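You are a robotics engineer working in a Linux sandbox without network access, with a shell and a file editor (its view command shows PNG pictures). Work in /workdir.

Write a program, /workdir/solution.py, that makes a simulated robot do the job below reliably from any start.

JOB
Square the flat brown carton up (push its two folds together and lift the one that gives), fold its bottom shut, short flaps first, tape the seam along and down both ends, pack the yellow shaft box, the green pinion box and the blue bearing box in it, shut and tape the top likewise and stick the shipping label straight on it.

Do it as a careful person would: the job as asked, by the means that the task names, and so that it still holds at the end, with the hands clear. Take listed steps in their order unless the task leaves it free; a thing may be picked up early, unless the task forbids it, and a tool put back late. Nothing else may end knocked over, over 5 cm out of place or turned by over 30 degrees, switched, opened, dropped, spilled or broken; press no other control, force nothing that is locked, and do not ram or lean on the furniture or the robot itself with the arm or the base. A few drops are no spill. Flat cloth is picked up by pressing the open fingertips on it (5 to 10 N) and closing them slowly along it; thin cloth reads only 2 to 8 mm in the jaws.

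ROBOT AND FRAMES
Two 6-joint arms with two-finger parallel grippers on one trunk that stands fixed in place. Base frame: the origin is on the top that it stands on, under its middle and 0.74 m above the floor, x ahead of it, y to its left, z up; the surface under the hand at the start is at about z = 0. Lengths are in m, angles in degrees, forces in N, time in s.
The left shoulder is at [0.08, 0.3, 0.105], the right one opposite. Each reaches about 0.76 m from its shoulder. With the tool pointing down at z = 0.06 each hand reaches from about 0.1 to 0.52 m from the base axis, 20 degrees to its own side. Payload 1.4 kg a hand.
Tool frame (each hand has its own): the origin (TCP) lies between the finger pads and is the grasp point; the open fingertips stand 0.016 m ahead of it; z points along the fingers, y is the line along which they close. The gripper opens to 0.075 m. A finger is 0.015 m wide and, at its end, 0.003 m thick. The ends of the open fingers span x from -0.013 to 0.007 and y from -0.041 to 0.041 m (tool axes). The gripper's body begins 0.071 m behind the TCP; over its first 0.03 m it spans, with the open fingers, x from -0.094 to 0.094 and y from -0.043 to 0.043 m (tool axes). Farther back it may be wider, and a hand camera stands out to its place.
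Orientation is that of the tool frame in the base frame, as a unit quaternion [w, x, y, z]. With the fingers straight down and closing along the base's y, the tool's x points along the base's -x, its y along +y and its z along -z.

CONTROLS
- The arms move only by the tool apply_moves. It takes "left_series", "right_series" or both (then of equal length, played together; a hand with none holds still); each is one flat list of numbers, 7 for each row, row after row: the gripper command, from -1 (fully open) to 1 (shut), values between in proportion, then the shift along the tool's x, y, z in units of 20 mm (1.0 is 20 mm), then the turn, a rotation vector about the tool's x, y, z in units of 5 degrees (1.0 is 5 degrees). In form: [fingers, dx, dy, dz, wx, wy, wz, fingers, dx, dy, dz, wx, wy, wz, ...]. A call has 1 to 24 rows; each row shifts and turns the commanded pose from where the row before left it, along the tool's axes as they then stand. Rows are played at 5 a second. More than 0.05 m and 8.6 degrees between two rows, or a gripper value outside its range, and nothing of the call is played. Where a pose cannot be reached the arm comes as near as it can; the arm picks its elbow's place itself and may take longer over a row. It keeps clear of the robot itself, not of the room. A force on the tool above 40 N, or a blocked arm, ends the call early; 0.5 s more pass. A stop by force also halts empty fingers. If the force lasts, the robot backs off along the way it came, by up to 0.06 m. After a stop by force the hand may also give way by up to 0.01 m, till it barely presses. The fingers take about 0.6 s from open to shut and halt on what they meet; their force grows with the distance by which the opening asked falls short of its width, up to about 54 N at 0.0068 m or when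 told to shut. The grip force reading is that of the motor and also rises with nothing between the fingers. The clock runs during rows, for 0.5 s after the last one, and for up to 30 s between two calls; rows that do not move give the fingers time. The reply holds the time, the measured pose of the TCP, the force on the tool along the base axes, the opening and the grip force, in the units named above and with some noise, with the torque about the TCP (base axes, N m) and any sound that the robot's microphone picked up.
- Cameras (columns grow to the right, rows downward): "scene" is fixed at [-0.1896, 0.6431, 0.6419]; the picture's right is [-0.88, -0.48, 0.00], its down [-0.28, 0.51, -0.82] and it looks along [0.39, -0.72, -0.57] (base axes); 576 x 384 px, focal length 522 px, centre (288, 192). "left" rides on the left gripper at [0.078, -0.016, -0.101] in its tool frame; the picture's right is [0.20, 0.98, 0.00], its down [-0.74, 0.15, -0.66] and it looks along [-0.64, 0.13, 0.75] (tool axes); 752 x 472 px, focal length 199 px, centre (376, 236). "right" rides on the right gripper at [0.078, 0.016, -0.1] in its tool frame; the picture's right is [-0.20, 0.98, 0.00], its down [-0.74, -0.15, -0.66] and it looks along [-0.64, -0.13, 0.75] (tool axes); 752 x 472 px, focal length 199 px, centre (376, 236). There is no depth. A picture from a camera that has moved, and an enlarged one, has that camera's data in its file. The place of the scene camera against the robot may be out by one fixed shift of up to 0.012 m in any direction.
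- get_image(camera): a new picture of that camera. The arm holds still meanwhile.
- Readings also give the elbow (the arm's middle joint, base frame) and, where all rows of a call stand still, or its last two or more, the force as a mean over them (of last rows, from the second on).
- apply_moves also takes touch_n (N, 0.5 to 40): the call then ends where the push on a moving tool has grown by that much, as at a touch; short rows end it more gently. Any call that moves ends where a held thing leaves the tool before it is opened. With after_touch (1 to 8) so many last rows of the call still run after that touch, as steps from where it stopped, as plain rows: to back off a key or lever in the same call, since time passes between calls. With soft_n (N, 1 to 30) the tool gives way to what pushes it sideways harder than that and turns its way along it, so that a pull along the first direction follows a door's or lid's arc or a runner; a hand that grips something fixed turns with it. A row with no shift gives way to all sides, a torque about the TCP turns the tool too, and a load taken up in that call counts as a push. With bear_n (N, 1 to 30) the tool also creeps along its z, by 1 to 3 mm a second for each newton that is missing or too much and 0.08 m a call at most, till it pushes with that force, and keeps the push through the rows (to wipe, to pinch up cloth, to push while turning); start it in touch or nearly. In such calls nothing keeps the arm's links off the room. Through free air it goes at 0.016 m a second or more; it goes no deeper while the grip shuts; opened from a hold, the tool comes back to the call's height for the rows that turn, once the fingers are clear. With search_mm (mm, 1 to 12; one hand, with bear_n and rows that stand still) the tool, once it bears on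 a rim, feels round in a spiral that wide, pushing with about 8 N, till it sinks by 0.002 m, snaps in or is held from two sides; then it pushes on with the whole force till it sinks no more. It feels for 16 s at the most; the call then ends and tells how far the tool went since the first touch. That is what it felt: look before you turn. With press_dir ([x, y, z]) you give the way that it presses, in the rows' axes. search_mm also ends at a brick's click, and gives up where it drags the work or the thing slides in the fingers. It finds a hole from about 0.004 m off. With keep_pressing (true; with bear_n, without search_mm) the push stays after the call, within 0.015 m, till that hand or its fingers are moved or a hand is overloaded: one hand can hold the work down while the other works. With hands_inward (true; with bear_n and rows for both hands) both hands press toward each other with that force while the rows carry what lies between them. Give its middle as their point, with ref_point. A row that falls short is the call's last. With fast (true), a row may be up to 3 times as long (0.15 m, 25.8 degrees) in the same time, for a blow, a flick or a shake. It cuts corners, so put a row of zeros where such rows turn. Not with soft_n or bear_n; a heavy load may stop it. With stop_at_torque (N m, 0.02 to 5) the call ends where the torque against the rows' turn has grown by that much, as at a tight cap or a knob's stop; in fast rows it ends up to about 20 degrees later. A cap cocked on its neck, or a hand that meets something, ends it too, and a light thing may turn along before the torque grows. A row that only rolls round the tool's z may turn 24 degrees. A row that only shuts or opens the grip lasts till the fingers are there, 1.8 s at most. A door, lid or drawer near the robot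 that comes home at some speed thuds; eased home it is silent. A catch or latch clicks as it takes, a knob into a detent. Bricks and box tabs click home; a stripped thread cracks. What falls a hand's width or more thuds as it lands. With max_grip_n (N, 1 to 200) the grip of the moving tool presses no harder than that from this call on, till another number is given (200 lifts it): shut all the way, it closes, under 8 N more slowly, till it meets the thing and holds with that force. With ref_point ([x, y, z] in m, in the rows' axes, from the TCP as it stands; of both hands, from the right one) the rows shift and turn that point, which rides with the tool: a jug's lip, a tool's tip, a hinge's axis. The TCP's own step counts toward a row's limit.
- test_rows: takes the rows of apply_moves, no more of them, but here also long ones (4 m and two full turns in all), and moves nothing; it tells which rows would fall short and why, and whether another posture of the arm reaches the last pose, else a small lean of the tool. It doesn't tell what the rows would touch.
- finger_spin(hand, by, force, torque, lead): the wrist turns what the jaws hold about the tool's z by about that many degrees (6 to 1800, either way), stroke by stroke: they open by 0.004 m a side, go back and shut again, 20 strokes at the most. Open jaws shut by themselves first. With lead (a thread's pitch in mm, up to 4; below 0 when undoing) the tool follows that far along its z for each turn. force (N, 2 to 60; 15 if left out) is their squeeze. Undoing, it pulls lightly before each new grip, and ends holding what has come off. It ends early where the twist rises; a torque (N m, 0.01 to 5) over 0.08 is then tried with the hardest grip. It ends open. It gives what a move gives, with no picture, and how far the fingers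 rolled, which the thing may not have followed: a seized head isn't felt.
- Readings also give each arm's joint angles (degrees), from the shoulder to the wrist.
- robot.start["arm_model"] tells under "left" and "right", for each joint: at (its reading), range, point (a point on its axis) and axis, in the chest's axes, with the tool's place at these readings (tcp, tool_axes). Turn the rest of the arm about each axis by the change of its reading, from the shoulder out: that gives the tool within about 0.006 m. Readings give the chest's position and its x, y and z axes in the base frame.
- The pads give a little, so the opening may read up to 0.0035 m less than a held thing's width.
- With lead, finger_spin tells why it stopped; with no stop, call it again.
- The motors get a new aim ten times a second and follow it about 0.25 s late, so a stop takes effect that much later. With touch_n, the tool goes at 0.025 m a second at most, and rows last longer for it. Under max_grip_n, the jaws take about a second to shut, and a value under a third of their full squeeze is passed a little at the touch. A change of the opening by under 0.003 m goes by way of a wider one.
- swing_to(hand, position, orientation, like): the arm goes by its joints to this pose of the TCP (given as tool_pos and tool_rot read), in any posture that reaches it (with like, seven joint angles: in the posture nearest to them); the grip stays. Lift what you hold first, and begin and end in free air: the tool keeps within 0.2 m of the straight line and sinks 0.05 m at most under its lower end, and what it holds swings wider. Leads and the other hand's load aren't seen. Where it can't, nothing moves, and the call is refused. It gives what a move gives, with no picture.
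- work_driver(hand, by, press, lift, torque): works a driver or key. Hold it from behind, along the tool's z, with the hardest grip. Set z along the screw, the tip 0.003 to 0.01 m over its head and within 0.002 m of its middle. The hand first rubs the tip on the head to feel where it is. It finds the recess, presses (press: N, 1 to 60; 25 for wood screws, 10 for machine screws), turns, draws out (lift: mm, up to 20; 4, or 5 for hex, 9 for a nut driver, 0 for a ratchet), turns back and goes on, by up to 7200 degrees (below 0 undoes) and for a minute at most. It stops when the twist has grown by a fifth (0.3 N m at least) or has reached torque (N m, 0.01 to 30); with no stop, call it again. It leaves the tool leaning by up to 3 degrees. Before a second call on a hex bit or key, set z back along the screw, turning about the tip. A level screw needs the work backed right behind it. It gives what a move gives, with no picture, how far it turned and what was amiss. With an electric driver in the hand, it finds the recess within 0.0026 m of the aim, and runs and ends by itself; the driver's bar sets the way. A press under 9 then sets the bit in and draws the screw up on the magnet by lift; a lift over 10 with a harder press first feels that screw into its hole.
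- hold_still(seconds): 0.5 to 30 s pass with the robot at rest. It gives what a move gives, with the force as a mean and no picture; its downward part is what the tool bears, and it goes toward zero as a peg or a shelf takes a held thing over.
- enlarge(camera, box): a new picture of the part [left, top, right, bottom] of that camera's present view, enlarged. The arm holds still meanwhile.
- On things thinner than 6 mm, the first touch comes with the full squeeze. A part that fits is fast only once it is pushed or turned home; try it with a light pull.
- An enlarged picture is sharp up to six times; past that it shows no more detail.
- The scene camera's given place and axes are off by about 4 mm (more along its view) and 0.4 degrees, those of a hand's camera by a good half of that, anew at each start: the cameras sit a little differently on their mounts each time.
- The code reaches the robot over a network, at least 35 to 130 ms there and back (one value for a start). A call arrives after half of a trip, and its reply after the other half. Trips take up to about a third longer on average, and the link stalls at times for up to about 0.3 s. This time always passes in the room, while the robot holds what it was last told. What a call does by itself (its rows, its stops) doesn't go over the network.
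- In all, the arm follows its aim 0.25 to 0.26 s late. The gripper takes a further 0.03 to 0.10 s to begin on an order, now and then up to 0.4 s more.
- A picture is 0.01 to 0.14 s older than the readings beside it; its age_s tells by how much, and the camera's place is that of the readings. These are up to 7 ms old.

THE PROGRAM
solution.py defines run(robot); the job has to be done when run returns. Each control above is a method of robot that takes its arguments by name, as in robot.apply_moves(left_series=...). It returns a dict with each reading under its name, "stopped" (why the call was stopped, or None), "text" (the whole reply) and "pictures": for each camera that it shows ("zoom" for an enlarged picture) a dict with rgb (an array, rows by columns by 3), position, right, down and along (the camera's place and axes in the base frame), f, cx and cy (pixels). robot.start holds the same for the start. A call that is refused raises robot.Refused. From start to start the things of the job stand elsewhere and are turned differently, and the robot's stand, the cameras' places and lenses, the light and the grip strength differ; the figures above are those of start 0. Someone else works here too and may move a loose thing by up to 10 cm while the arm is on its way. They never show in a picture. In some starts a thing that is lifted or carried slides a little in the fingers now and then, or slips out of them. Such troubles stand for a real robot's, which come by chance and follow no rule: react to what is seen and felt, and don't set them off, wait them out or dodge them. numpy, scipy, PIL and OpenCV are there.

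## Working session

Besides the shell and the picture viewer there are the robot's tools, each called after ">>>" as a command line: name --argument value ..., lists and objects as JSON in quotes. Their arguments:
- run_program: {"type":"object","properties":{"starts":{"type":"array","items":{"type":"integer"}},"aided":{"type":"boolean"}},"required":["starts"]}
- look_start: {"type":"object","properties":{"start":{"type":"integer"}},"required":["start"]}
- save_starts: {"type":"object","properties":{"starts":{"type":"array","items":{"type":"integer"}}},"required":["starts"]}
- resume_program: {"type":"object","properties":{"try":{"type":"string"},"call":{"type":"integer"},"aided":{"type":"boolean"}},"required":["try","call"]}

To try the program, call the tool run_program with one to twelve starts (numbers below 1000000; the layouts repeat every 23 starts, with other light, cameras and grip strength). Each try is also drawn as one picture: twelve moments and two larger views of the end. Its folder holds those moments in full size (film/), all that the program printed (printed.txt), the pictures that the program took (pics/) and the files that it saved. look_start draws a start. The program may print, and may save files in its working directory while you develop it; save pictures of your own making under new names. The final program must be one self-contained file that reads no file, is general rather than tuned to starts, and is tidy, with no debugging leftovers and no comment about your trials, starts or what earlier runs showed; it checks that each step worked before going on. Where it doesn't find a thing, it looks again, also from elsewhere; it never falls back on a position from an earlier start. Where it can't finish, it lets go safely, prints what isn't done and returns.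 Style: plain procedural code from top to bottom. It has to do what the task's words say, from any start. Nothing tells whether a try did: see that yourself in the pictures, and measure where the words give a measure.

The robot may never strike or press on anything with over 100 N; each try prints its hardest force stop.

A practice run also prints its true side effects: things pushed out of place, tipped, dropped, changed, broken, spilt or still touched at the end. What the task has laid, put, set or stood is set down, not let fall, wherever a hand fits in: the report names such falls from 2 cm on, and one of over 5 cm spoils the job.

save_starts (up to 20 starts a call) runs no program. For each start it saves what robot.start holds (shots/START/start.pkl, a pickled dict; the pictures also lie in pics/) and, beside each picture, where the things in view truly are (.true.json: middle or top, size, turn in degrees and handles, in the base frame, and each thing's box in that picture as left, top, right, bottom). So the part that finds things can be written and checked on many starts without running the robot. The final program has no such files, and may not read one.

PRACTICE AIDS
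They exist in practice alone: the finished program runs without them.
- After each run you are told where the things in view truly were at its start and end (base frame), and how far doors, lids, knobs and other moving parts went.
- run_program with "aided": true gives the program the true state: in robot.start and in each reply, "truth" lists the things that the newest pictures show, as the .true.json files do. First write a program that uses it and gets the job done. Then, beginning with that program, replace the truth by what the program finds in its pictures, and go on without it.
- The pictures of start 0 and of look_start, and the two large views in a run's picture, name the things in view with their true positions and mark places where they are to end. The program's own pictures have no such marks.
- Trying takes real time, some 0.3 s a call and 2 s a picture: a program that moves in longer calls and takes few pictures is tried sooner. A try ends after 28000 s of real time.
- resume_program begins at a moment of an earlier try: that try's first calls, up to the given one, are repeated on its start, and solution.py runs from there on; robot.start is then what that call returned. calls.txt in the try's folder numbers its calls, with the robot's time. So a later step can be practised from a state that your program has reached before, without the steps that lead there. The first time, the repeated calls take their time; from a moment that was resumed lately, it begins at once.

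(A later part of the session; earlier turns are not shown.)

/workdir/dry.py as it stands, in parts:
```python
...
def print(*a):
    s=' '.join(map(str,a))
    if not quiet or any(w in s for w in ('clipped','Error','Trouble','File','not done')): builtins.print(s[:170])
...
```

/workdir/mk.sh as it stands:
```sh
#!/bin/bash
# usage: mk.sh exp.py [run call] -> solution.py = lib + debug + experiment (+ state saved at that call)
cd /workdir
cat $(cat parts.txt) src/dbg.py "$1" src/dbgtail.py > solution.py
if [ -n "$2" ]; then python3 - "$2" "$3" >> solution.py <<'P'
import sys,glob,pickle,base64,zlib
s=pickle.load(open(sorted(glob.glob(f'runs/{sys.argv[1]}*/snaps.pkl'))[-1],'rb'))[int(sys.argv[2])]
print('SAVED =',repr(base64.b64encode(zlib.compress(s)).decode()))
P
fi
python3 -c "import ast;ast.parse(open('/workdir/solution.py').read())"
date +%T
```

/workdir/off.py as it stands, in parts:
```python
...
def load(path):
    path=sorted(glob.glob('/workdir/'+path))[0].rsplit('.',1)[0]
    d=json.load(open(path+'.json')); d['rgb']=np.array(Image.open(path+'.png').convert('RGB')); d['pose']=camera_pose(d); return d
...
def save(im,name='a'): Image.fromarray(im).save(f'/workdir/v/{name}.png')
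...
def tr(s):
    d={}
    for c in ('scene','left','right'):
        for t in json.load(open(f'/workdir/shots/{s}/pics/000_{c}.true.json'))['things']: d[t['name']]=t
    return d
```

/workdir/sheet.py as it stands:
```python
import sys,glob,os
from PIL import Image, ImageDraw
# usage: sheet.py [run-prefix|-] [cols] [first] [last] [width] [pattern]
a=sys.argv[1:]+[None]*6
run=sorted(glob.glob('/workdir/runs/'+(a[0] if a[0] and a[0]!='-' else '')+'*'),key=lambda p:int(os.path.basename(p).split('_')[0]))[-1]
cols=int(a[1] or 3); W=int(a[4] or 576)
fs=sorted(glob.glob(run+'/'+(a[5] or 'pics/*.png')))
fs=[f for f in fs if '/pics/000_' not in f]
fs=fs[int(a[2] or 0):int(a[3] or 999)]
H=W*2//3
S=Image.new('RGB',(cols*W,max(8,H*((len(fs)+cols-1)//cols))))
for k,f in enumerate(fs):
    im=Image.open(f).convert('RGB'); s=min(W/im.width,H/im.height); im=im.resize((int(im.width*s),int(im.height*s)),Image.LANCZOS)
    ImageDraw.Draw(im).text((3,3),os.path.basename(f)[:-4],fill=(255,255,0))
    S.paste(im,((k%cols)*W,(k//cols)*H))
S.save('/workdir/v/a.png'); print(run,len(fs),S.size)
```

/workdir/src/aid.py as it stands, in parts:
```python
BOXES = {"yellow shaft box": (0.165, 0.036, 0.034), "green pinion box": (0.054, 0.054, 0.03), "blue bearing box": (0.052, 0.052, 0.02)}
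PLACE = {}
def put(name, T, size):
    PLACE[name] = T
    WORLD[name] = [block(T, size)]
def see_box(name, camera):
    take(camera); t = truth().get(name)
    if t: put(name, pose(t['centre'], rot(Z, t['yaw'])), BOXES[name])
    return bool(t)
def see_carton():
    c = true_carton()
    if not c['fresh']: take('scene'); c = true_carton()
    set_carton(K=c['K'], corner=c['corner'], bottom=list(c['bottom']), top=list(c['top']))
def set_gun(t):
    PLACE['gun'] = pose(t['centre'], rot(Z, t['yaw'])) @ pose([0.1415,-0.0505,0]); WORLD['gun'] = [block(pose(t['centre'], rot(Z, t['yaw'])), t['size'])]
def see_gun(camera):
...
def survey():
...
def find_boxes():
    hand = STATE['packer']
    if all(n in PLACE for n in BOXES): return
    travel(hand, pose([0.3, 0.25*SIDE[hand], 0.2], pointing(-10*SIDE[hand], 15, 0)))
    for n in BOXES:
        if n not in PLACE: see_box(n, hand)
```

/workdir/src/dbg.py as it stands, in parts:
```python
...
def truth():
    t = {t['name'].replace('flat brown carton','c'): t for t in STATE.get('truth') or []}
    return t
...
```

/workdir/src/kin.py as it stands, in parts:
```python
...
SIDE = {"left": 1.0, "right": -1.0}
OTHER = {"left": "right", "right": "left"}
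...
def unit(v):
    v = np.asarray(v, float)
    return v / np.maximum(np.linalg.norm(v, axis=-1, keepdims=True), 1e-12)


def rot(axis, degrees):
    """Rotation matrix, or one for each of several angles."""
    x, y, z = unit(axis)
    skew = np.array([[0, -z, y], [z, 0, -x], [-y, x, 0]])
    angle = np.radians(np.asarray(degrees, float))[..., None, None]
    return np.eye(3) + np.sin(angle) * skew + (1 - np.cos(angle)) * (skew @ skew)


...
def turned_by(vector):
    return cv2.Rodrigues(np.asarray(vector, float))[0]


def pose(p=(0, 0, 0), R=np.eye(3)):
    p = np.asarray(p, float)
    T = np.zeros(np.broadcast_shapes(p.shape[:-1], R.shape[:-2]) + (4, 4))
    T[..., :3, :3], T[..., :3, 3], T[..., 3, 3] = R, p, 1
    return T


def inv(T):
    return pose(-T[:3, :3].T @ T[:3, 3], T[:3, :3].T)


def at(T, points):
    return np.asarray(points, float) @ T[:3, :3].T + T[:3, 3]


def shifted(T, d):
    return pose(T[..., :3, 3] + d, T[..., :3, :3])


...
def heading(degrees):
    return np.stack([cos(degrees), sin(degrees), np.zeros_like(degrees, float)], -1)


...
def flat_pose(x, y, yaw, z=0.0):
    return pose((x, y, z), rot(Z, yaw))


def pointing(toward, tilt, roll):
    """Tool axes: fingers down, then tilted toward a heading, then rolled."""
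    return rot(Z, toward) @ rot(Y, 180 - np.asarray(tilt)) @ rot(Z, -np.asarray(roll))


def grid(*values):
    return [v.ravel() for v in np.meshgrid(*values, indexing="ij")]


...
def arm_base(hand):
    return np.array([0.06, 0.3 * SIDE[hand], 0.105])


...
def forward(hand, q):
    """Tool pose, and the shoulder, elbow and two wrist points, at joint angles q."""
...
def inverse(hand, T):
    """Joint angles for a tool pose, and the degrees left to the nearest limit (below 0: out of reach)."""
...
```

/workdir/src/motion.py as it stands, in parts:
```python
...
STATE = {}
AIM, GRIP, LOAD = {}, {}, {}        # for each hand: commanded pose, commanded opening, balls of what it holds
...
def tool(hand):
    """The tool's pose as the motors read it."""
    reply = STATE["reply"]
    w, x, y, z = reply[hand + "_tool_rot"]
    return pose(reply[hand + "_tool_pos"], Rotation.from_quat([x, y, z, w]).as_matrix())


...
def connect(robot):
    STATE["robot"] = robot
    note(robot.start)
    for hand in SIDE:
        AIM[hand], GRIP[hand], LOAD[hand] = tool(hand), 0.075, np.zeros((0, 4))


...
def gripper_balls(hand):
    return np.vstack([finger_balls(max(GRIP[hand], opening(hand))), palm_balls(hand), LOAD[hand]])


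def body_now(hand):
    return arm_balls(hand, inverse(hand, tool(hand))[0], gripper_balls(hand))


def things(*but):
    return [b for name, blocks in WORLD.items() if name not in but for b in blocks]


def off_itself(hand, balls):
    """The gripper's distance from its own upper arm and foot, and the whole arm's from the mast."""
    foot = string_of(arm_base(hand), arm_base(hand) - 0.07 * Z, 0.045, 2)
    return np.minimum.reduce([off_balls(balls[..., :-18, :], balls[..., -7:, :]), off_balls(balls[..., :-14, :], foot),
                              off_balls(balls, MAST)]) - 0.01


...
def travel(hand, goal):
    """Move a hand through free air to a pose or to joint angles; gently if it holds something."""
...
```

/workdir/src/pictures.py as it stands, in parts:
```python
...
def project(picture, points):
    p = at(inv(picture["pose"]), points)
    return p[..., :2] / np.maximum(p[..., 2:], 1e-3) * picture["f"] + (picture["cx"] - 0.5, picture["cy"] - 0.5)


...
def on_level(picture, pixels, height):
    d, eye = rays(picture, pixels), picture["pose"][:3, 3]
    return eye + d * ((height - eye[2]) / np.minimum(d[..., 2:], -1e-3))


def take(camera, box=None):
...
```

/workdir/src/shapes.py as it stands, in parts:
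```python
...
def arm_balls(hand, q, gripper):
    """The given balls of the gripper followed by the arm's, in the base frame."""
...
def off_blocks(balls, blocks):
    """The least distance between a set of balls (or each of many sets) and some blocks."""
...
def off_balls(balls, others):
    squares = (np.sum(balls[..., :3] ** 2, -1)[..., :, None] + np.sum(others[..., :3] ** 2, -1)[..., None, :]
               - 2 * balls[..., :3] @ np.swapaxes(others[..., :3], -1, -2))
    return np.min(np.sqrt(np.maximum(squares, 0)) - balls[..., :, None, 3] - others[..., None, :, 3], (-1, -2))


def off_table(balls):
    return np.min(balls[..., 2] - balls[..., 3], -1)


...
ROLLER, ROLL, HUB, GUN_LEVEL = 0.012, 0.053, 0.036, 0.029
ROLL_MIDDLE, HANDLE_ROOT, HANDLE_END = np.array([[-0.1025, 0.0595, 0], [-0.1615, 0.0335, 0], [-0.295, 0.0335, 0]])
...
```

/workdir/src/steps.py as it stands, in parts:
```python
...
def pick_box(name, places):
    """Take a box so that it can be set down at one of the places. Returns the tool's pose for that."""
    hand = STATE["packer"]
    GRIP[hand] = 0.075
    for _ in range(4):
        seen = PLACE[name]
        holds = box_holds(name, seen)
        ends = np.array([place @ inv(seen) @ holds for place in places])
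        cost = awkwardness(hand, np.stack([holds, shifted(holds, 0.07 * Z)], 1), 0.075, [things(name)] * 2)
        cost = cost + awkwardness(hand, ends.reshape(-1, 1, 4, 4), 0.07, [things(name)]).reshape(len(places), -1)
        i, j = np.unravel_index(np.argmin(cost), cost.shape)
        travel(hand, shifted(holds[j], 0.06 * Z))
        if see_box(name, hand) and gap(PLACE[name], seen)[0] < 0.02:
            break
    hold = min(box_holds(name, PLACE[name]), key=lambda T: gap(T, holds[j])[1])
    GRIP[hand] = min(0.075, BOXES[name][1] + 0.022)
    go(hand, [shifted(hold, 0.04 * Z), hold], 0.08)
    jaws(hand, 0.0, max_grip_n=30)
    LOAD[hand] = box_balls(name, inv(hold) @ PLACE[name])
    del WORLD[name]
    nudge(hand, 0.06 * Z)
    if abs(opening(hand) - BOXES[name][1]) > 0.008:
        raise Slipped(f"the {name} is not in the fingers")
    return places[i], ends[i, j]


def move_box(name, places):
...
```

View /workdir/v/a.png

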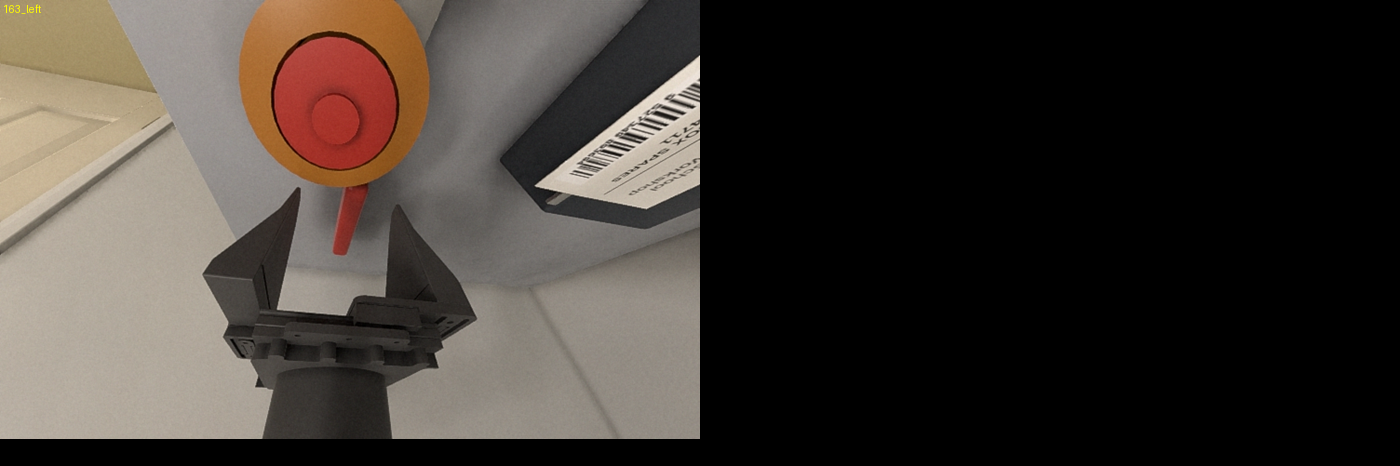

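```bash
cd /workdir && python3 - <<'E'
exec(open('/workdir/off.py').read())
p=load('runs/034_start5/pics/163_left.png'); set_gun(tr(5)['red tape gun']); G=PLACE['gun']
print(at(G,ROLL_MIDDLE), on_level(p,np.array([336,119])*752/700,0.058), at(G,HANDLE_END), on_level(p,np.array([340,254])*752/700,0.04))
E
```

```text
[0.273 0.631 0.029] [0.2627 0.6675 0.058 ] [0.247  0.8235 0.029 ] [0.2212 0.9206 0.04  ]
```

```bash
cd /workdir && cat runs/034_start5/pics/163_left.json; python3 - <<'E'
exec(open('/workdir/off.py').read())
set_gun(tr(5)['red tape gun']); G=PLACE['gun']
rec=pickle.load(open('runs/034_start5/rec.pkl','rb'))
ims=[]
for f,T,w in (('171_zoom',rec[4][3],0),('163_left',rec[0][3],0.075)):
    p=load(f'runs/034_start5/pics/{f}.png'); im=p['rgb'].copy()
    P=np.vstack([at(G,ROLL_MIDDLE+ROLL*heading(np.arange(0,360,10))+0.024*Z),at(G,ROLLER*heading(np.arange(0,360,30))+0.029*Z),at(G,np.linspace(HANDLE_ROOT,HANDLE_END,10)),at(T,[[0,w/2,.016],[0,-w/2,.016]])])
    for u in project(p,P): cv2.circle(im,tuple(int(round(v)) for v in u),2,(0,255,0),-1)
    ims.append(cv2.resize(im,(int(im.shape[1]*384/im.shape[0]),384)))
save(np.hstack(ims))
print(inv(rec[0][3])@p['pose'])
E
```

```text
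{"position": [0.2603, 0.6042, 0.171], "right": [-0.9779, -0.2004, -0.0597], "down": [-0.1589, 0.5266, 0.8352], "along": [-0.1359, 0.8262, -0.5468], "f": 199.4, "cx": 376.0, "cy": 236.0, "age_s": 0.118}[[ 0.2032 -0.7385 -0.643   0.0778]
 [ 0.9791  0.1531  0.1336 -0.0168]
 [-0.0002 -0.6567  0.7542 -0.1012]
 [ 0.      0.      0.      1.    ]]
```

View /workdir/v/a.png

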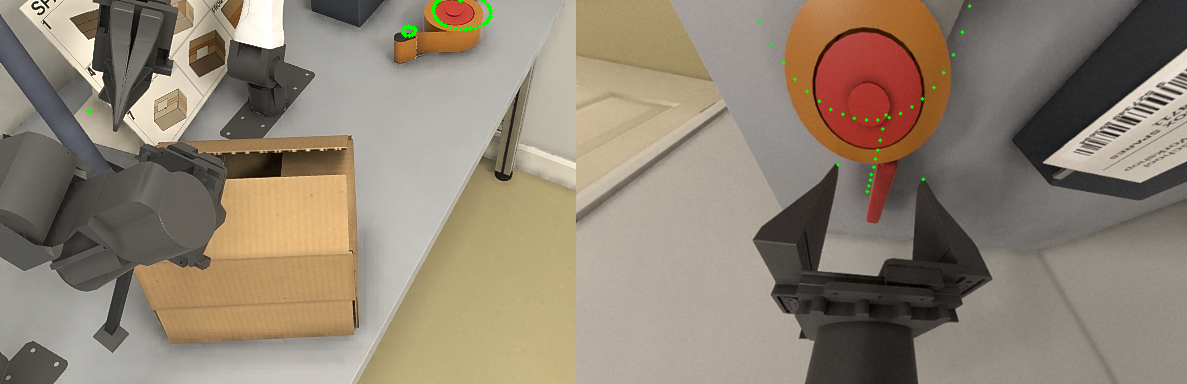

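```bash
cd /workdir && python3 - <<'E'
exec(open('/workdir/off.py').read())
d=tr(5); set_gun(d['red tape gun']); G=PLACE['gun']; print(d['shipping label'],d.get('label feeder'))
rec=pickle.load(open('runs/034_start5/rec.pkl','rb')); T=rec[0][3]
p=load(f'runs/034_start5/pics/163_left.png'); im=p['rgb']
hsv=cv2.cvtColor(im,cv2.COLOR_RGB2HSV)
m=((hsv[...,1]>130)&(hsv[...,2]>60)).astype(np.uint8); m[203:]=0; m[:,:240]=0; m[:,480:]=0
c=max(cv2.findContours(m,cv2.RETR_EXTERNAL,cv2.CHAIN_APPROX_NONE)[0],key=len)[:,0]; c=c[(c[:,1]>3)&(c[:,1]<197)][::12]
Lb=flat_pose(0.085,0.606,89,0.075)
s=752/700
pts=[(at(G,ROLL_MIDDLE+0.029*Z),(336*s,119*s)),(at(G,HANDLE_END+0.011*Z),(340*s,254*s)),(at(Lb,(0.038,-0.05,0)),(535*s,187*s))]
def res(x):
    q=dict(p,pose=shifted(pose(T[:3,3],turned_by(x[3:])@T[:3,:3]),x[:3])@inv(T)@p['pose'])
    r=[project(q,P)-u for P,u in pts]
    e=(np.linalg.norm(on_level(q,c,0.053)[:,:2]-at(G,ROLL_MIDDLE)[:2],axis=1)-ROLL)*1000
    return np.concatenate(r+[e])
o=least_squares(res,np.zeros(6)); print(o.x[:3],np.degrees(o.x[3:]),np.abs(o.fun).max())
E
```

```text
{'name': 'shipping label', 'centre': [0.085, 0.606, 0.075], 'size': [0.076, 0.1, 0.0], 'yaw': 89.0, 'tilt': 0, 'foot_top_z': [0.074, 0.076]} None
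[ 0.0133 -0.031  -0.0101] [-6.5616  2.1404 -2.1996] 4.419997973742623
```

```bash
cd /workdir && cat > exp/e14.py <<'E'
def run(robot):
    connect(robot); survey(); find_boxes()
    rng=np.random.default_rng(1); data=[]
    for hand,name in (('right','green pinion box'),('left','yellow shaft box')):
        travel(OTHER[hand],np.array([60.*SIDE[OTHER[hand]],-25,80,65,0,0]))
        STATE['packer']=hand
        pick_box(name,[PLACE[name]]); n=0
        while n<36:
            p=rng.uniform((0.1,-0.1,0.08),(0.45,0.65,0.35))*(1,SIDE[hand],1)
            T=pose(p,pointing(rng.uniform(0,360),rng.uniform(0,95),rng.uniform(-180,180)))
            q,m=inverse(hand,T)
            if m<6: continue
            b=arm_balls(hand,q,gripper_balls(hand))
            if min(off_blocks(b[:-3],things()),off_table(b),off_itself(hand,b),off_balls(b,body_now(OTHER[hand])))<0.04: continue
            try: travel(hand,T)
            except Slipped: print('slipped',hand,n); break
            except Trouble as e: print(e); continue
            n+=1
            t=truth().get(name)
            if t: data.append((hand,STATE['reply'][hand+'_joint angles'],tool(hand),AIM[hand],t,STATE['reply'][hand+'_ft_force'],STATE['reply'][hand+'_ft_torque']))
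        pickle.dump(data,open('cal.pkl','wb'))
E
./mk.sh exp/e14.py; python3 dry.py 5 -q
```

```text
00:30:55
5 clock 324 calls 96 cpu 2
```

>>> run_program --starts '[5,28]' --aided true

```text
start 5: the program ran to its end; ended at 173 s after 58 calls; force stops 0; side effects: spares pinion is still touched; picture: runs/035_start5/film.png
truly, at the start (base frame, m): flat brown carton middle [0.316, 0.24, 0.002], turned 101.0 degrees; yellow shaft box middle [0.191, 0.015, 0.017], turned -5.0 degrees; flat brown carton inside top [0.359, 0.249, 0.089], turned 101.0 degrees; green pinion box middle [0.181, -0.083, 0.015], turned -57.0 degrees; blue bearing box middle [0.326, -0.017, 0.01], turned 109.0 degrees; shipping label middle [0.085, 0.606, 0.075], turned 89.0 degrees; flat brown carton front bottom flap middle [0.408, 0.258, 0.002], turned to 0.0 degrees (shut 90.0, open 0.0); flat brown carton left bottom flap middle [0.411, 0.223, 0.009], turned to 0.0 degrees (shut 90.0, open 0.0); flat brown carton left wall middle [0.322, 0.206, 0.009], turned to 2.0 degrees (shut 90.0, open 0.0); flat brown carton back bottom flap middle [0.374, 0.425, 0.012], turned to 0.0 degrees (shut 90.0, open 0.0); flat brown carton back wall middle [0.282, 0.407, 0.012], turned to 178.0 degrees (shut 90.0, open 0.0); flat brown carton front top flap middle [0.224, 0.222, 0.002], turned to 0.0 degrees (shut 90.0, open 0.0); flat brown carton left top flap middle [0.234, 0.188, 0.009], turned to 0.0 degrees (shut 90.0, open 0.0); flat brown carton back top flap middle [0.19, 0.388, 0.012], turned to 0.0 degrees (shut 90.0, open 0.0); red tape gun middle [0.264, 0.67, 0.029], turned -90.0 degrees
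truly, at the end (base frame, m): flat brown carton middle [0.316, 0.24, 0.002], turned 101.0 degrees; yellow shaft box middle [0.192, 0.019, 0.017], turned -5.0 degrees; flat brown carton inside top [0.359, 0.249, 0.089], turned 101.0 degrees; green pinion box middle [0.194, -0.536, 0.37], turned 114.0 degrees; blue bearing box middle [0.326, -0.017, 0.01], turned 109.0 degrees; shipping label middle [0.085, 0.606, 0.075], turned 89.0 degrees; flat brown carton left top flap middle [0.234, 0.188, 0.009], turned to 0.0 degrees (shut 90.0, open 0.0); flat brown carton front top flap middle [0.224, 0.222, 0.002], turned to 0.0 degrees (shut 90.0, open 0.0); flat brown carton left wall middle [0.322, 0.206, 0.009], turned to 2.0 degrees (shut 90.0, open 0.0); flat brown carton left bottom flap middle [0.411, 0.223, 0.009], turned to 0.0 degrees (shut 90.0, open 0.0); flat brown carton front bottom flap middle [0.408, 0.258, 0.002], turned to 0.0 degrees (shut 90.0, open 0.0); flat brown carton back top flap middle [0.19, 0.388, 0.012], turned to 0.0 degrees (shut 90.0, open 0.0); flat brown carton back wall middle [0.282, 0.407, 0.012], turned to 178.0 degrees (shut 90.0, open 0.0); flat brown carton right top flap middle [0.187, 0.423, 0.005], turned to -0.0 degrees (shut 90.0, open 0.0); leaflet middle [-0.141, 0.305, 0.133], turned 99.0 degrees; flat brown carton back bottom flap middle [0.374, 0.425, 0.012], turned to 0.0 degrees (shut 90.0, open 0.0)
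truly, parts that move: flat brown carton front bottom flap turns from 90 (shut) to 0 (open) degrees: 0 at the start, 0 to 0 on the way, 0 at the end; flat brown carton left bottom flap turns from 90 (shut) to 0 (open) degrees: 0 at the start, 0 to 0 on the way, 0 at the end; flat brown carton left wall turns from 90 (shut) to 0 (open) degrees: 2 at the start, 2 to 2 on the way, 2 at the end; flat brown carton back bottom flap turns from 90 (shut) to 0 (open) degrees: 0 at the start, 0 to 0 on the way, 0 at the end; flat brown carton back wall turns from 90 (shut) to 0 (open) degrees: 178 at the start, 178 to 178 on the way, 178 at the end; flat brown carton front top flap turns from 90 (shut) to 0 (open) degrees: 0 at the start, 0 to 0 on the way, 0 at the end; flat brown carton left top flap turns from 90 (shut) to 0 (open) degrees: 0 at the start, 0 to 0 on the way, 0 at the end; flat brown carton back top flap turns from 90 (shut) to 0 (open) degrees: 0 at the start, 0 to 0 on the way, 0 at the end

start 28: the program ran to its end; ended at 174 s after 60 calls; force stops 0; side effects: spares pinion is still touched; picture: runs/035_start28/film.png
truly, at the start (base frame, m): yellow shaft box middle [0.191, 0.015, 0.017], turned -5.0 degrees; flat brown carton inside top [0.359, 0.249, 0.089], turned 101.0 degrees; green pinion box middle [0.181, -0.083, 0.015], turned -57.0 degrees; blue bearing box middle [0.326, -0.017, 0.01], turned 109.0 degrees; shipping label middle [0.085, 0.606, 0.075], turned 89.0 degrees; flat brown carton front bottom flap middle [0.408, 0.258, 0.002], turned to 0.0 degrees (shut 90.0, open 0.0); flat brown carton left bottom flap middle [0.411, 0.223, 0.009], turned to 0.0 degrees (shut 90.0, open 0.0); flat brown carton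 left wall middle [0.322, 0.206, 0.009], turned to 2.0 degrees (shut 90.0, open 0.0); flat brown carton back bottom flap middle [0.374, 0.425, 0.012], turned to 0.0 degrees (shut 90.0, open 0.0); flat brown carton back wall middle [0.282, 0.407, 0.012], turned to 178.0 degrees (shut 90.0, open 0.0); flat brown carton front top flap middle [0.224, 0.222, 0.002], turned to 0.0 degrees (shut 90.0, open 0.0); flat brown carton left top flap middle [0.234, 0.188, 0.009], turned to 0.0 degrees (shut 90.0, open 0.0); flat brown carton back top flap middle [0.19, 0.388, 0.012], turned to 0.0 degrees (shut 90.0, open 0.0); red tape gun middle [0.264, 0.67, 0.029], turned -90.0 degrees
truly, at the end (base frame, m): yellow shaft box middle [0.144, -0.044, 0.017], turned 0.0 degrees; flat brown carton inside top [0.359, 0.249, 0.089], turned 101.0 degrees; green pinion box middle [0.197, -0.537, 0.37], turned 114.0 degrees; blue bearing box middle [0.326, -0.017, 0.01], turned 109.0 degrees; shipping label middle [0.085, 0.606, 0.075], turned 89.0 degrees; flat brown carton left top flap middle [0.234, 0.188, 0.009], turned to 0.0 degrees (shut 90.0, open 0.0); flat brown carton front top flap middle [0.224, 0.222, 0.002], turned to 0.0 degrees (shut 90.0, open 0.0); flat brown carton left wall middle [0.322, 0.206, 0.009], turned to 2.0 degrees (shut 90.0, open 0.0); flat brown carton left bottom flap middle [0.411, 0.223, 0.009], turned to 0.0 degrees (shut 90.0, open 0.0); flat brown carton front bottom flap middle [0.408, 0.258, 0.002], turned to 0.0 degrees (shut 90.0, open 0.0); flat brown carton back top flap middle [0.19, 0.388, 0.012], turned to 0.0 degrees (shut 90.0, open 0.0); leaflet middle [-0.141, 0.305, 0.133], turned 99.0 degrees
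truly, parts that move: flat brown carton front bottom flap turns from 90 (shut) to 0 (open) degrees: 0 at the start, 0 to 0 on the way, 0 at the end; flat brown carton left bottom flap turns from 90 (shut) to 0 (open) degrees: 0 at the start, 0 to 0 on the way, 0 at the end; flat brown carton left wall turns from 90 (shut) to 0 (open) degrees: 2 at the start, 2 to 2 on the way, 2 at the end; flat brown carton back bottom flap turns from 90 (shut) to 0 (open) degrees: 0 at the start, 0 to 0 on the way, 0 at the end; flat brown carton back wall turns from 90 (shut) to 0 (open) degrees: 178 at the start, 178 to 178 on the way, 178 at the end; flat brown carton front top flap turns from 90 (shut) to 0 (open) degrees: 0 at the start, 0 to 0 on the way, 0 at the end; flat brown carton left top flap turns from 90 (shut) to 0 (open) degrees: 0 at the start, 0 to 0 on the way, 0 at the end; flat brown carton back top flap turns from 90 (shut) to 0 (open) degrees: 0 at the start, 0 to 0 on the way, 0 at the end
```

```bash
cd /workdir && cat runs/035_start*/log.txt | grep -v settle | cut -c1-200; cat > /tmp/t.py <<'E'
exec(open('/workdir/off.py').read())
for s in (5,28):
    D=pickle.load(open(f'runs/035_start{s}/cal.pkl','rb'))
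    print(D[0][4], D[0][1])
    for h,q,T,A,t,F,M in D[:36 if s==5 else 12]:
        qq=inverse(h,T)[0]
        print(qq.round(), (at(inv(T),t['centre'])*1000).round(), T[2,:3].round(1), (inverse(h,A)[0]-qq).round(1), t['tilt'], round(np.degrees(np.arccos(-T[2,2]))))
E
python3 /tmp/t.py | sed 's/\. / /g; s/  */ /g'
```

```text
Traceback (most recent call last):
  File "solution.py", line 1117, in run
    try: _run(robot)
  File "solution.py", line 1080, in run
    pick_box(name,[PLACE[name]]); n=0
  File "solution.py", line 813, in pick_box
    raise Slipped(f"the {name} is not in the fingers")
<run_path>.Slipped: the yellow shaft box is not in the fingers

== call 60: end
Traceback (most recent call last):
  File "solution.py", line 1117, in run
    try: _run(robot)
  File "solution.py", line 1080, in run
    pick_box(name,[PLACE[name]]); n=0
  File "solution.py", line 813, in pick_box
    raise Slipped(f"the {name} is not in the fingers")
<run_path>.Slipped: the yellow shaft box is not in the fingers

== call 58: end
{'name': 'green pinion box', 'centre': [0.29, -0.614, 0.109], 'size': [0.054, 0.054, 0.03], 'yaw': 127.0, 'tilt': 29, 'foot_top_z': [0.078, 0.14]} [-62.2, 12.5, 0.0, 94.4, 51.0, 70.2, -12.1]
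[-62 12 94 51 20 12.] [-6 4 12.] [-0.4 0.2 -0.9] [-0.1 0.2 -0.8 0.3 0.3 0 ] 29 29
[ 23 -32 132 10 -12 10.] [-3 -1 9.] [-0.9 -0.2 -0.3] [ 0.3 -0.4 0.2 -0.8 -0.5 0.1] 71 71
[ 45 12 77 71 -16 -68.] [-11 -5 9.] [-0.4 0.2 -0.9] [-0 0.4 -0.5 0.1 -0.2 0.1] 26 25
[36 16 85 54 -4 85.] [-6 6 9.] [ 0 -0.4 -0.9] [-0 0.3 -0.4 0.1 0.1 0 ] 23 24
[ 68 -19 114 63 20 69.] [-1 7 7.] [-0.4 -0.2 -0.9] [ 0.4 -0.5 0.8 -0.4 0.4 -0.3] 29 29
[ 6 3 99 77 -1 -110.] [-12 0 7.] [-0 0 -1.] [-0 0.3 -0.6 0.4 -0.3 -0.4] 2 2
[-70 -21 113 39 -9 33.] [-4 10 12.] [-0.6 -0.5 -0.6] [ 0.3 0 -0.2 0.2 0 -0.1] 49 50
[-28 0 105 76 0 16.] [-10 1 6.] [ 0 0 -1.] [-0.4 -0.4 0.5 -0.2 0.1 0.3] 2 2
[-33 11 113 40 42 -79.] [-10 1 10.] [ 0.6 0.4 -0.7] [-0.3 -0.4 0.1 0.3 0.5 0.2] 42 44
[ 9 13 52 80 7 30.] [-5 1 8.] [-0.5 -0.2 -0.8] [ 0.2 -0.7 -0.1 -0.1 -0.4 0.4] 36 36
[ 62 4 99 61 -59 -41.] [-8 -2 11.] [-0.7 -0.4 -0.5] [ 0.5 0.1 -0.4 1 -1.1 -1.2] 63 61
[-91 -34 135 50 40 -22.] [-3 1 11.] [-0.2 0.7 -0.7] [-1.4 0.1 -0.3 0.2 1.4 1.1] 47 48
[-45 -32 123 59 24 -38.] [-8 -1 9.] [-0.2 0.6 -0.8] [-0.7 -1.1 0.6 0.4 0.5 0.6] 37 38
[-74 -15 122 44 -6 -61.] [-0 -2 11.] [-0.3 0.4 -0.9] [-0.6 -0.4 -0.1 -0.2 0.3 0.2] 27 29
[-37 15 150 -78 -65 97.] [-16 9 8.] [ 0.1 -1 0 ] [-0.4 -0.5 0.7 -1.2 0.2 0.6] 90 91
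[ 24 -2 109 48 -8 86.] [-6 4 9.] [ 0.1 -0.4 -0.9] [ 0.3 -1.2 0.1 0.5 -0.2 -0 ] 26 27
[-58 -14 87 71 22 109.] [-9 8 12.] [-0.1 -0.7 -0.8] [-1.1 -1 0.2 0.1 0.8 0.7] 41 41
[ 51 -27 118 26 -3 54.] [-2 6 7.] [-0.5 -0.7 -0.5] [ 0.3 -0.6 0.1 -0.4 -0.6 0.2] 63 63
[ 87 -11 99 65 2 90.] [-5 12 9.] [-0 -0.5 -0.9] [ 0.4 0.2 -0.6 0.4 -0.3 0 ] 25 27
[ 51 3 108 42 14 -111.] [-17 -4 10.] [ 0.4 0.4 -0.9] [ 0.3 -0 0.4 -0.9 -0.4 -0.5] 27 31
[ 80 13 82 77 -55 -53.] [-6 -4 11.] [-0.7 -0.4 -0.6] [ 1 -0.1 0 1.2 -1.1 -1.1] 58 56
[-48 9 69 42 28 -55.] [-11 -7 12.] [-0.3 0.8 -0.4] [-0.2 0.2 -0.2 0.5 -0.5 0.2] 62 64
[ 15 -44 153 -19 3 -104.] [-15 -6 10.] [0.2 1 0 ] [ 0.5 0.2 0.4 -0.8 -1.1 -1.3] 88 90
[-15 24 78 56 -63 48.] [-14 4 8.] [ 0.4 -0.8 -0.4] [-0.1 -0.2 0.1 -0.6 -0.1 0.5] 64 65
[ 17 -13 82 80 16 1.] [-5 -3 6.] [-0.5 0.2 -0.8] [ 0 0.2 0.4 -1 0.8 -0 ] 35 35
[-83 7 94 71 27 -11.] [-6 3 13.] [-0.1 0.5 -0.9] [ 0.2 0.1 0.3 -0.1 0.8 -0.1] 28 28
[ 16 12 105 65 -44 48.] [-9 -1 8.] [ 0.5 -0.4 -0.7] [ 0.3 0.3 -0.2 -0.7 -0.5 0.5] 43 44
[ 35 2 107 22 73 27.] [-4 -2 3.] [-1 0.2 -0.2] [ 0.4 -0.2 0.3 -1 0.4 -0 ] 80 79
[ 59 -7 112 53 36 -18.] [-6 -8 5.] [-0.2 0.6 -0.8] [ 0.1 -0.3 0.3 -0.5 -0 0.1] 39 41
[-32 -15 111 27 25 -24.] [-6 -2 10.] [-0.7 0.6 -0.5] [-0.1 -1.4 1.4 -1 0.4 -0.5] 60 60
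[82 10 82 82 0 80.] [-4 8 10.] [-0 -0.1 -1 ] [-0.2 -0.1 0 -0.6 -0.6 0.8] 5 6
[ -4 -2 78 51 -37 -15.] [-6 0 10.] [-0.9 -0.1 -0.5] [ 0.1 0.3 -1.2 0 -0.1 -0.5] 61 61
[-45 -2 98 70 13 -32.] [-7 1 10.] [-0.1 0.3 -0.9] [ 0.2 -0.1 0.9 -1.1 0.8 -0.4] 19 19
[ 66 -12 141 -0 -34 23.] [-2 -0 10.] [-0.6 -0.6 -0.5] [ 0.4 0.5 -0.4 -1.5 -0.5 0.4] 60 59
[14 14 88 51 57 81.] [-6 3 6.] [-0.8 -0.3 -0.5] [ 0.4 0.5 -0.2 -0.8 0.7 0 ] 62 61
[ 89 8 91 59 -30 -23.] [-2 -5 11.] [-0.5 -0.3 -0.8] [ 0.1 -0 -0.2 -0.4 -0.7 0.2] 38 36
{'name': 'green pinion box', 'centre': [0.289, -0.615, 0.11], 'size': [0.054, 0.054, 0.03], 'yaw': 127.0, 'tilt': 29, 'foot_top_z': [0.079, 0.142]} [-62.4, 12.6, 0.0, 93.8, 51.8, 70.2, -12.3]
[-62 12 94 52 20 12.] [-6 4 13.] [-0.4 0.2 -0.9] [ 0.2 0.2 -0.4 -0.2 0.3 -0.1] 29 29
[ 23 -32 132 9 -12 9.] [-3 -0 11.] [-0.9 -0.2 -0.3] [-0.1 -0 -0 -0.6 -0.3 0.2] 71 71
[ 44 12 77 71 -16 -68.] [-12 -6 10.] [-0.4 0.2 -0.9] [ 0.2 0.5 -0.4 0.1 -0.2 -0.3] 25 25
[36 16 85 55 -4 85.] [-7 5 9.] [ 0 -0.4 -0.9] [-0 0.4 -0.1 -0.5 0.2 0.2] 23 24
[ 68 -19 115 62 20 68.] [-2 7 8.] [-0.4 -0.2 -0.9] [-0.1 0.1 0.1 0 0.5 0.3] 29 30
[ 6 3 99 77 -1 -110.] [-12 1 8.] [-0 0 -1.] [-0 0.2 -0.1 0 -0.2 -0.3] 2 2
[-70 -21 112 40 -9 32.] [-5 11 14.] [-0.6 -0.5 -0.7] [-0 -0.2 0.5 -1.3 -0.3 0.2] 48 49
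[-28 -1 106 76 0 17.] [-11 2 8.] [ 0 0 -1.] [ 0.3 0.5 -0.6 0.3 0.1 -0.4] 1 2
[-33 11 113 42 42 -78.] [-11 1 10.] [ 0.6 0.4 -0.7] [ 0.1 -0.2 0.8 -1.1 0.4 -0.8] 42 44
[ 8 12 52 80 7 31.] [-5 1 8.] [-0.6 -0.2 -0.8] [ 0.5 0.3 -0.4 -0.1 -0.5 0.1] 37 36
[ 63 4 99 62 -60 -42.] [-8 -2 12.] [-0.8 -0.4 -0.5] [ 0 -0.1 0.2 -0.3 -0.3 0.1] 63 61
[-92 -34 134 51 41 -22.] [-5 1 13.] [-0.2 0.7 -0.7] [-0.2 -0.1 0 -0.2 0.5 0.3] 48 48
```

```bash
cd /workdir && cat > cal.py <<'E'
exec(open('/workdir/off.py').read())
def axes_of(hand,q):
    T,(shoulder, elbow, wrist, centre) = forward(hand, q); across = heading(q[0] + 90)
    return T,np.array([Z, across, across, across, unit(np.cross(centre - wrist, across)), -T[:3, 2]]), np.array([arm_base(hand), shoulder, elbow, wrist, centre, centre])
def fit(D,verbose=True):
    A=[];b=[]
    for h,q,T,Aim,t,F,M in D:
        q=inverse(h,T)[0]; _,ax,pt=axes_of(h,q); p=np.array(t['centre'])
        J=np.cross(ax,p-pt).T
        masses=[((pt[1]+pt[2])/2,1.0,1),((pt[2]+pt[3])/2,0.9,2),(pt[4],0.8,3),(at(T,(-0.04,0,-0.11)),0.8,5)]
        tau=np.array([sum(m*9.81*np.cross(ax[j],c-pt[j])@-Z for c,m,last in masses if j<=last) for j in range(6)])
        A.append(np.hstack([T[:3,:3],np.eye(3),J[:,:5],(J*tau)[:,1:]])); b.append(p-T[:3,3])
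    A=np.vstack(A); b=np.concatenate(b)
    for name,cols in (('tool',range(3)),('+base',range(6)),('+offs',[0,1,2,6,7,8,9,10]),('+base+offs',range(11)),('offs+grav',[0,1,2,*range(6,16)]),('all',range(16))):
        c=list(cols); x=np.zeros(16); x[c]=np.linalg.lstsq(A[:,c],b,rcond=None)[0]
        print(f'{name:11s} rms {np.std(A@x-b)*1000:.1f}',(x[:3]*1000).round(1),(x[3:6]*1000).round(1),np.degrees(x[6:11]).round(1),np.degrees(x[11:]).round(2))
for f in sys.argv[1:]:
    D=pickle.load(open(f+'/cal.pkl','rb'))
    for h in SIDE:
        d=[r for r in D if r[0]==h]
        if len(d)>10: print(f,h,len(d)); fit(d)
E
python3 cal.py runs/035*; python3 - <<'E'
exec(open('/workdir/off.py').read())
for s in (5,28):
  for r in pickle.load(open(f'runs/035_start{s}/rec.pkl','rb'))[-4:]: print(r[0],round(r[1],1),r[2][:3,3],r[3][:3,3],r[4],r[6], inverse(r[0],r[3])[0].round())
E
python3 sheet.py 035_start5 2 0 9 600
```

```text
runs/035_start28 right 36
tool        rms 3.7 [-7.3  1.  10.1] [0. 0. 0.] [0. 0. 0. 0. 0.] [0. 0. 0. 0. 0.]
+base       rms 2.5 [-8.3  1.4  4.7] [ 3.1 -2.7 -6.5] [0. 0. 0. 0. 0.] [0. 0. 0. 0. 0.]
+offs       rms 2.6 [-9.8  1.7  8.1] [0. 0. 0.] [-0.2  1.  -0.6  1.7 -0.3] [0. 0. 0. 0. 0.]
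+base+offs  rms 1.3 [-10.    1.2   6.4] [ 4.8 -2.4 -3.6] [ 0.1  0.2 -0.2  1.6 -0.2] [0. 0. 0. 0. 0.]
offs+grav   rms 2.5 [-10.1   1.9   7.4] [0. 0. 0.] [-0.2  1.5 -1.4  1.6 -0.3] [ -0.06   0.14   0.13  -0.58 -83.77]
all         rms 1.2 [-9.7  1.2  6.3] [ 4.8 -2.6 -3.8] [ 0.1  0.1 -0.5  1.5 -0.2] [-0.    0.05 -0.1  -0.86 86.66]
runs/035_start5 right 36
tool        rms 3.7 [-7.   1.   9.1] [0. 0. 0.] [0. 0. 0. 0. 0.] [0. 0. 0. 0. 0.]
+base       rms 2.6 [-8.   1.3  3.9] [ 2.9 -2.6 -6.3] [0. 0. 0. 0. 0.] [0. 0. 0. 0. 0.]
+offs       rms 2.5 [-9.6  1.6  7.4] [0. 0. 0.] [-0.2  1.  -0.7  1.9 -0.3] [0. 0. 0. 0. 0.]
+base+offs  rms 1.3 [-9.8  1.2  5.7] [ 4.7 -2.3 -3.4] [ 0.1  0.2 -0.3  1.7 -0.2] [0. 0. 0. 0. 0.]
offs+grav   rms 2.5 [-9.8  1.8  6.9] [0. 0. 0.] [-0.2  1.3 -1.6  1.7 -0.3] [ -0.04   0.16   0.12  -0.62 -56.01]
all         rms 1.2 [-9.4  1.1  6. ] [ 4.8 -2.4 -3.4] [ 0.1 -0.1 -0.6  1.6 -0.2] [  0.02   0.06  -0.07  -0.72 110.11]
left 167.8 [0.191 0.015 0.086] [0.1946 0.01   0.0846] [1.2, -2.0, 1.1] None [-59.  15.  96.  68.  -0.  54.]
left 169.5 [0.191 0.015 0.026] [0.1907 0.0131 0.0501] [0.6, 2.5, 14.2] None [-58.  16. 104.  59.  -1.  53.]
left 172.3 [0.191 0.015 0.026] [0.1904 0.0072 0.0501] [-0.1, 0.3, 11.8] None [-58.  15. 104.  58.  -2.  53.]
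left 173.3 [0.191 0.015 0.086] [0.188  0.0166 0.0846] [0.0, -0.2, -1.6] None [-59.  15.  97.  69.  -1.  54.]
left 168.5 [ 0.144 -0.056  0.086] [ 0.1433 -0.0555  0.0878] [-1.7, 6.1, -1.9] None [-70.  24.  84.  72.   0.  68.]
left 170.2 [ 0.144 -0.056  0.026] [ 0.1432 -0.0568  0.0527] [1.9, -1.4, 14.0] None [-70.  24.  92.  63.  -0.  68.]
left 173.0 [ 0.144 -0.056  0.026] [ 0.143  -0.0678  0.0523] [0.1, -0.3, 10.0] None [-70.  24.  92.  60.  -2.  68.]
left 174.0 [ 0.144 -0.056  0.086] [ 0.142  -0.0558  0.0873] [-0.7, 3.1, -1.3] None [-70.  24.  84.  72.  -1.  68.]
/workdir/runs/035_start5 2 (1200, 400)
```

View /workdir/v/a.png

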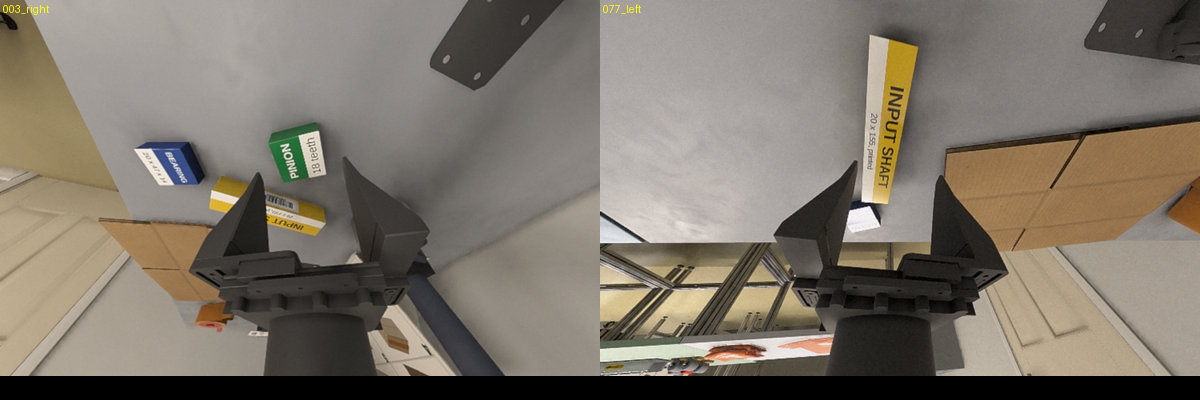

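```bash
cd /workdir && python3 - <<'E'
s=open('src/aid.py').read()
s=s.replace('''def see_box(name, camera):
    take(camera); t = truth().get(name)
    if t: put(name, pose(t['centre'], rot(Z, t['yaw'])), BOXES[name])
''','''def see_box(name, camera):
    p = take(camera); t = truth().get(name)
    if t:
        T = pose(t['centre'], rot(Z, t['yaw']))
        for _ in range(3 if camera != 'scene' and 'box' in t else 0):
            u = project(p, at(T, np.column_stack(grid(*[(-.5,.5)]*3)) * BOXES[name]))
            T = shifted(T, on_level(p, np.reshape(t['box'],(2,2)).mean(0), T[2,3]) - on_level(p, (u.min(0)+u.max(0))/2, T[2,3]))
        print('   seen', name, camera, T[:3,3]-t['centre'], 'box' in t)
        put(name, T, BOXES[name])
''')
open('src/aid.py','w').write(s)
s=open('exp/e14.py').read()
s=s.replace("n<36","n<22").replace("(('right','green pinion box'),('left','yellow shaft box'))","((STATE['packer'],'green pinion box'),(STATE['taper'],'yellow shaft box'))")
s=s.replace("    rng=","""    global see_box
    def see_box(name,camera):
        p=take(camera); t=truth().get(name)
        if not t: return False
        T=pose(t['centre'],rot(Z,t['yaw']))
        hsv=cv2.cvtColor(p['rgb'],cv2.COLOR_RGB2HSV); lo,hi=(20,32) if name[0]=='y' else (55,85)
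        m=((hsv[...,0]>=lo)&(hsv[...,0]<=hi)&(hsv[...,1]>120)).astype(float); g=cv2.GaussianBlur(p['rgb'].astype(np.float32),(0,0),1.2)
        E=np.sqrt((cv2.Sobel(g,-1,1,0)**2+cv2.Sobel(g,-1,0,1)**2).sum(-1))**0.5
        l,w,h=np.array(BOXES[name])/2; c=np.array([(l,w,h),(-l,w,h),(-l,-w,h),(l,-w,h),(l,w,h)]); P=at(T,np.vstack([np.linspace(a,b,20) for a,b in zip(c,c[1:])]))
        def sc(d):
            u=project(p,P+d).round().astype(int); return E[u[:,1].clip(0,471),u[:,0].clip(0,751)].sum()
        d=max((np.array([x,y,0]) for x,y in zip(*grid(np.arange(-.03,.031,.001),np.arange(-.03,.031,.001)))),key=sc)
        print('seen',name,d); put(name,shifted(T,d*0.7),BOXES[name]); return True
    move_box('yellow shaft box',[flat_pose(0.25,0.02*SIDE[STATE['packer']],y,0.017) for y in (0,180)]) if abs(PLACE['yellow shaft box'][1,3])>0.09 else None
    rng=""")
open('exp/e14.py','w').write(s)
s=open('src/steps.py').read()
s=s.replace("GRIP[hand] = min(0.075, BOXES[name][1] + 0.022)","GRIP[hand] = min(0.075, BOXES[name][1] + 0.036)")
open('src/steps.py','w').write(s)
E
python3 - <<'E'
exec(open('/workdir/off.py').read())
for s in range(23): d=tr(s); print(s,[d[n]['centre'][:2] if n in d else None for n in BOXES],end='; ')
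E
./mk.sh exp/e14.py
```

```text
0 [[0.245, 0.159], [0.118, 0.117], [0.033, 0.128]]; 1 [[0.191, -0.235], [0.192, -0.072], [0.334, -0.095]]; 2 [[0.253, 0.248], [0.158, 0.142], [0.04, 0.132]]; 3 [[0.204, -0.114], [0.093, -0.133], [0.205, 0.026]]; 4 [[0.103, -0.1], None, [0.215, -0.051]]; 5 [[0.191, 0.015], [0.181, -0.083], [0.326, -0.017]]; 6 [[0.152, -0.094], [0.323, -0.15], [0.321, -0.063]]; 7 [[0.212, -0.026], [0.277, -0.183], [0.177, -0.158]]; 8 [[0.077, -0.152], [0.214, -0.155], [0.182, -0.001]]; 9 [[0.38, -0.093], [0.285, -0.07], [0.175, 0.026]]; 10 [[0.13, -0.134], [0.375, -0.13], [0.262, -0.043]]; 11 [[0.23, -0.067], [0.283, -0.255], [0.162, -0.211]]; 12 [[0.287, 0.074], [0.115, 0.106], [0.237, 0.246]]; 13 [[0.288, -0.213], [0.194, -0.046], [0.135, -0.189]]; 14 [[0.157, -0.061], [0.156, -0.228], [0.285, -0.07]]; 15 [[0.323, 0.015], [0.379, -0.182], [0.176, -0.156]]; 16 [[0.186, -0.221], None, [0.257, -0.051]]; 17 [[0.15, -0.211], [0.253, -0.086], [0.152, -0.046]]; 18 [[0.118, -0.111], [0.227, 0.028], [0.348, -0.197]]; 19 [[0.195, -0.24], [0.312, -0.3], None]; 20 [[0.224, -0.195], [0.148, -0.038], [0.319, -0.009]]; 21 [[0.137, -0.092], None, [0.325, -0.089]]; 22 [[0.18, -0.186], [0.203, -0.026], [0.321, -0.021]]; 00:39:00
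```

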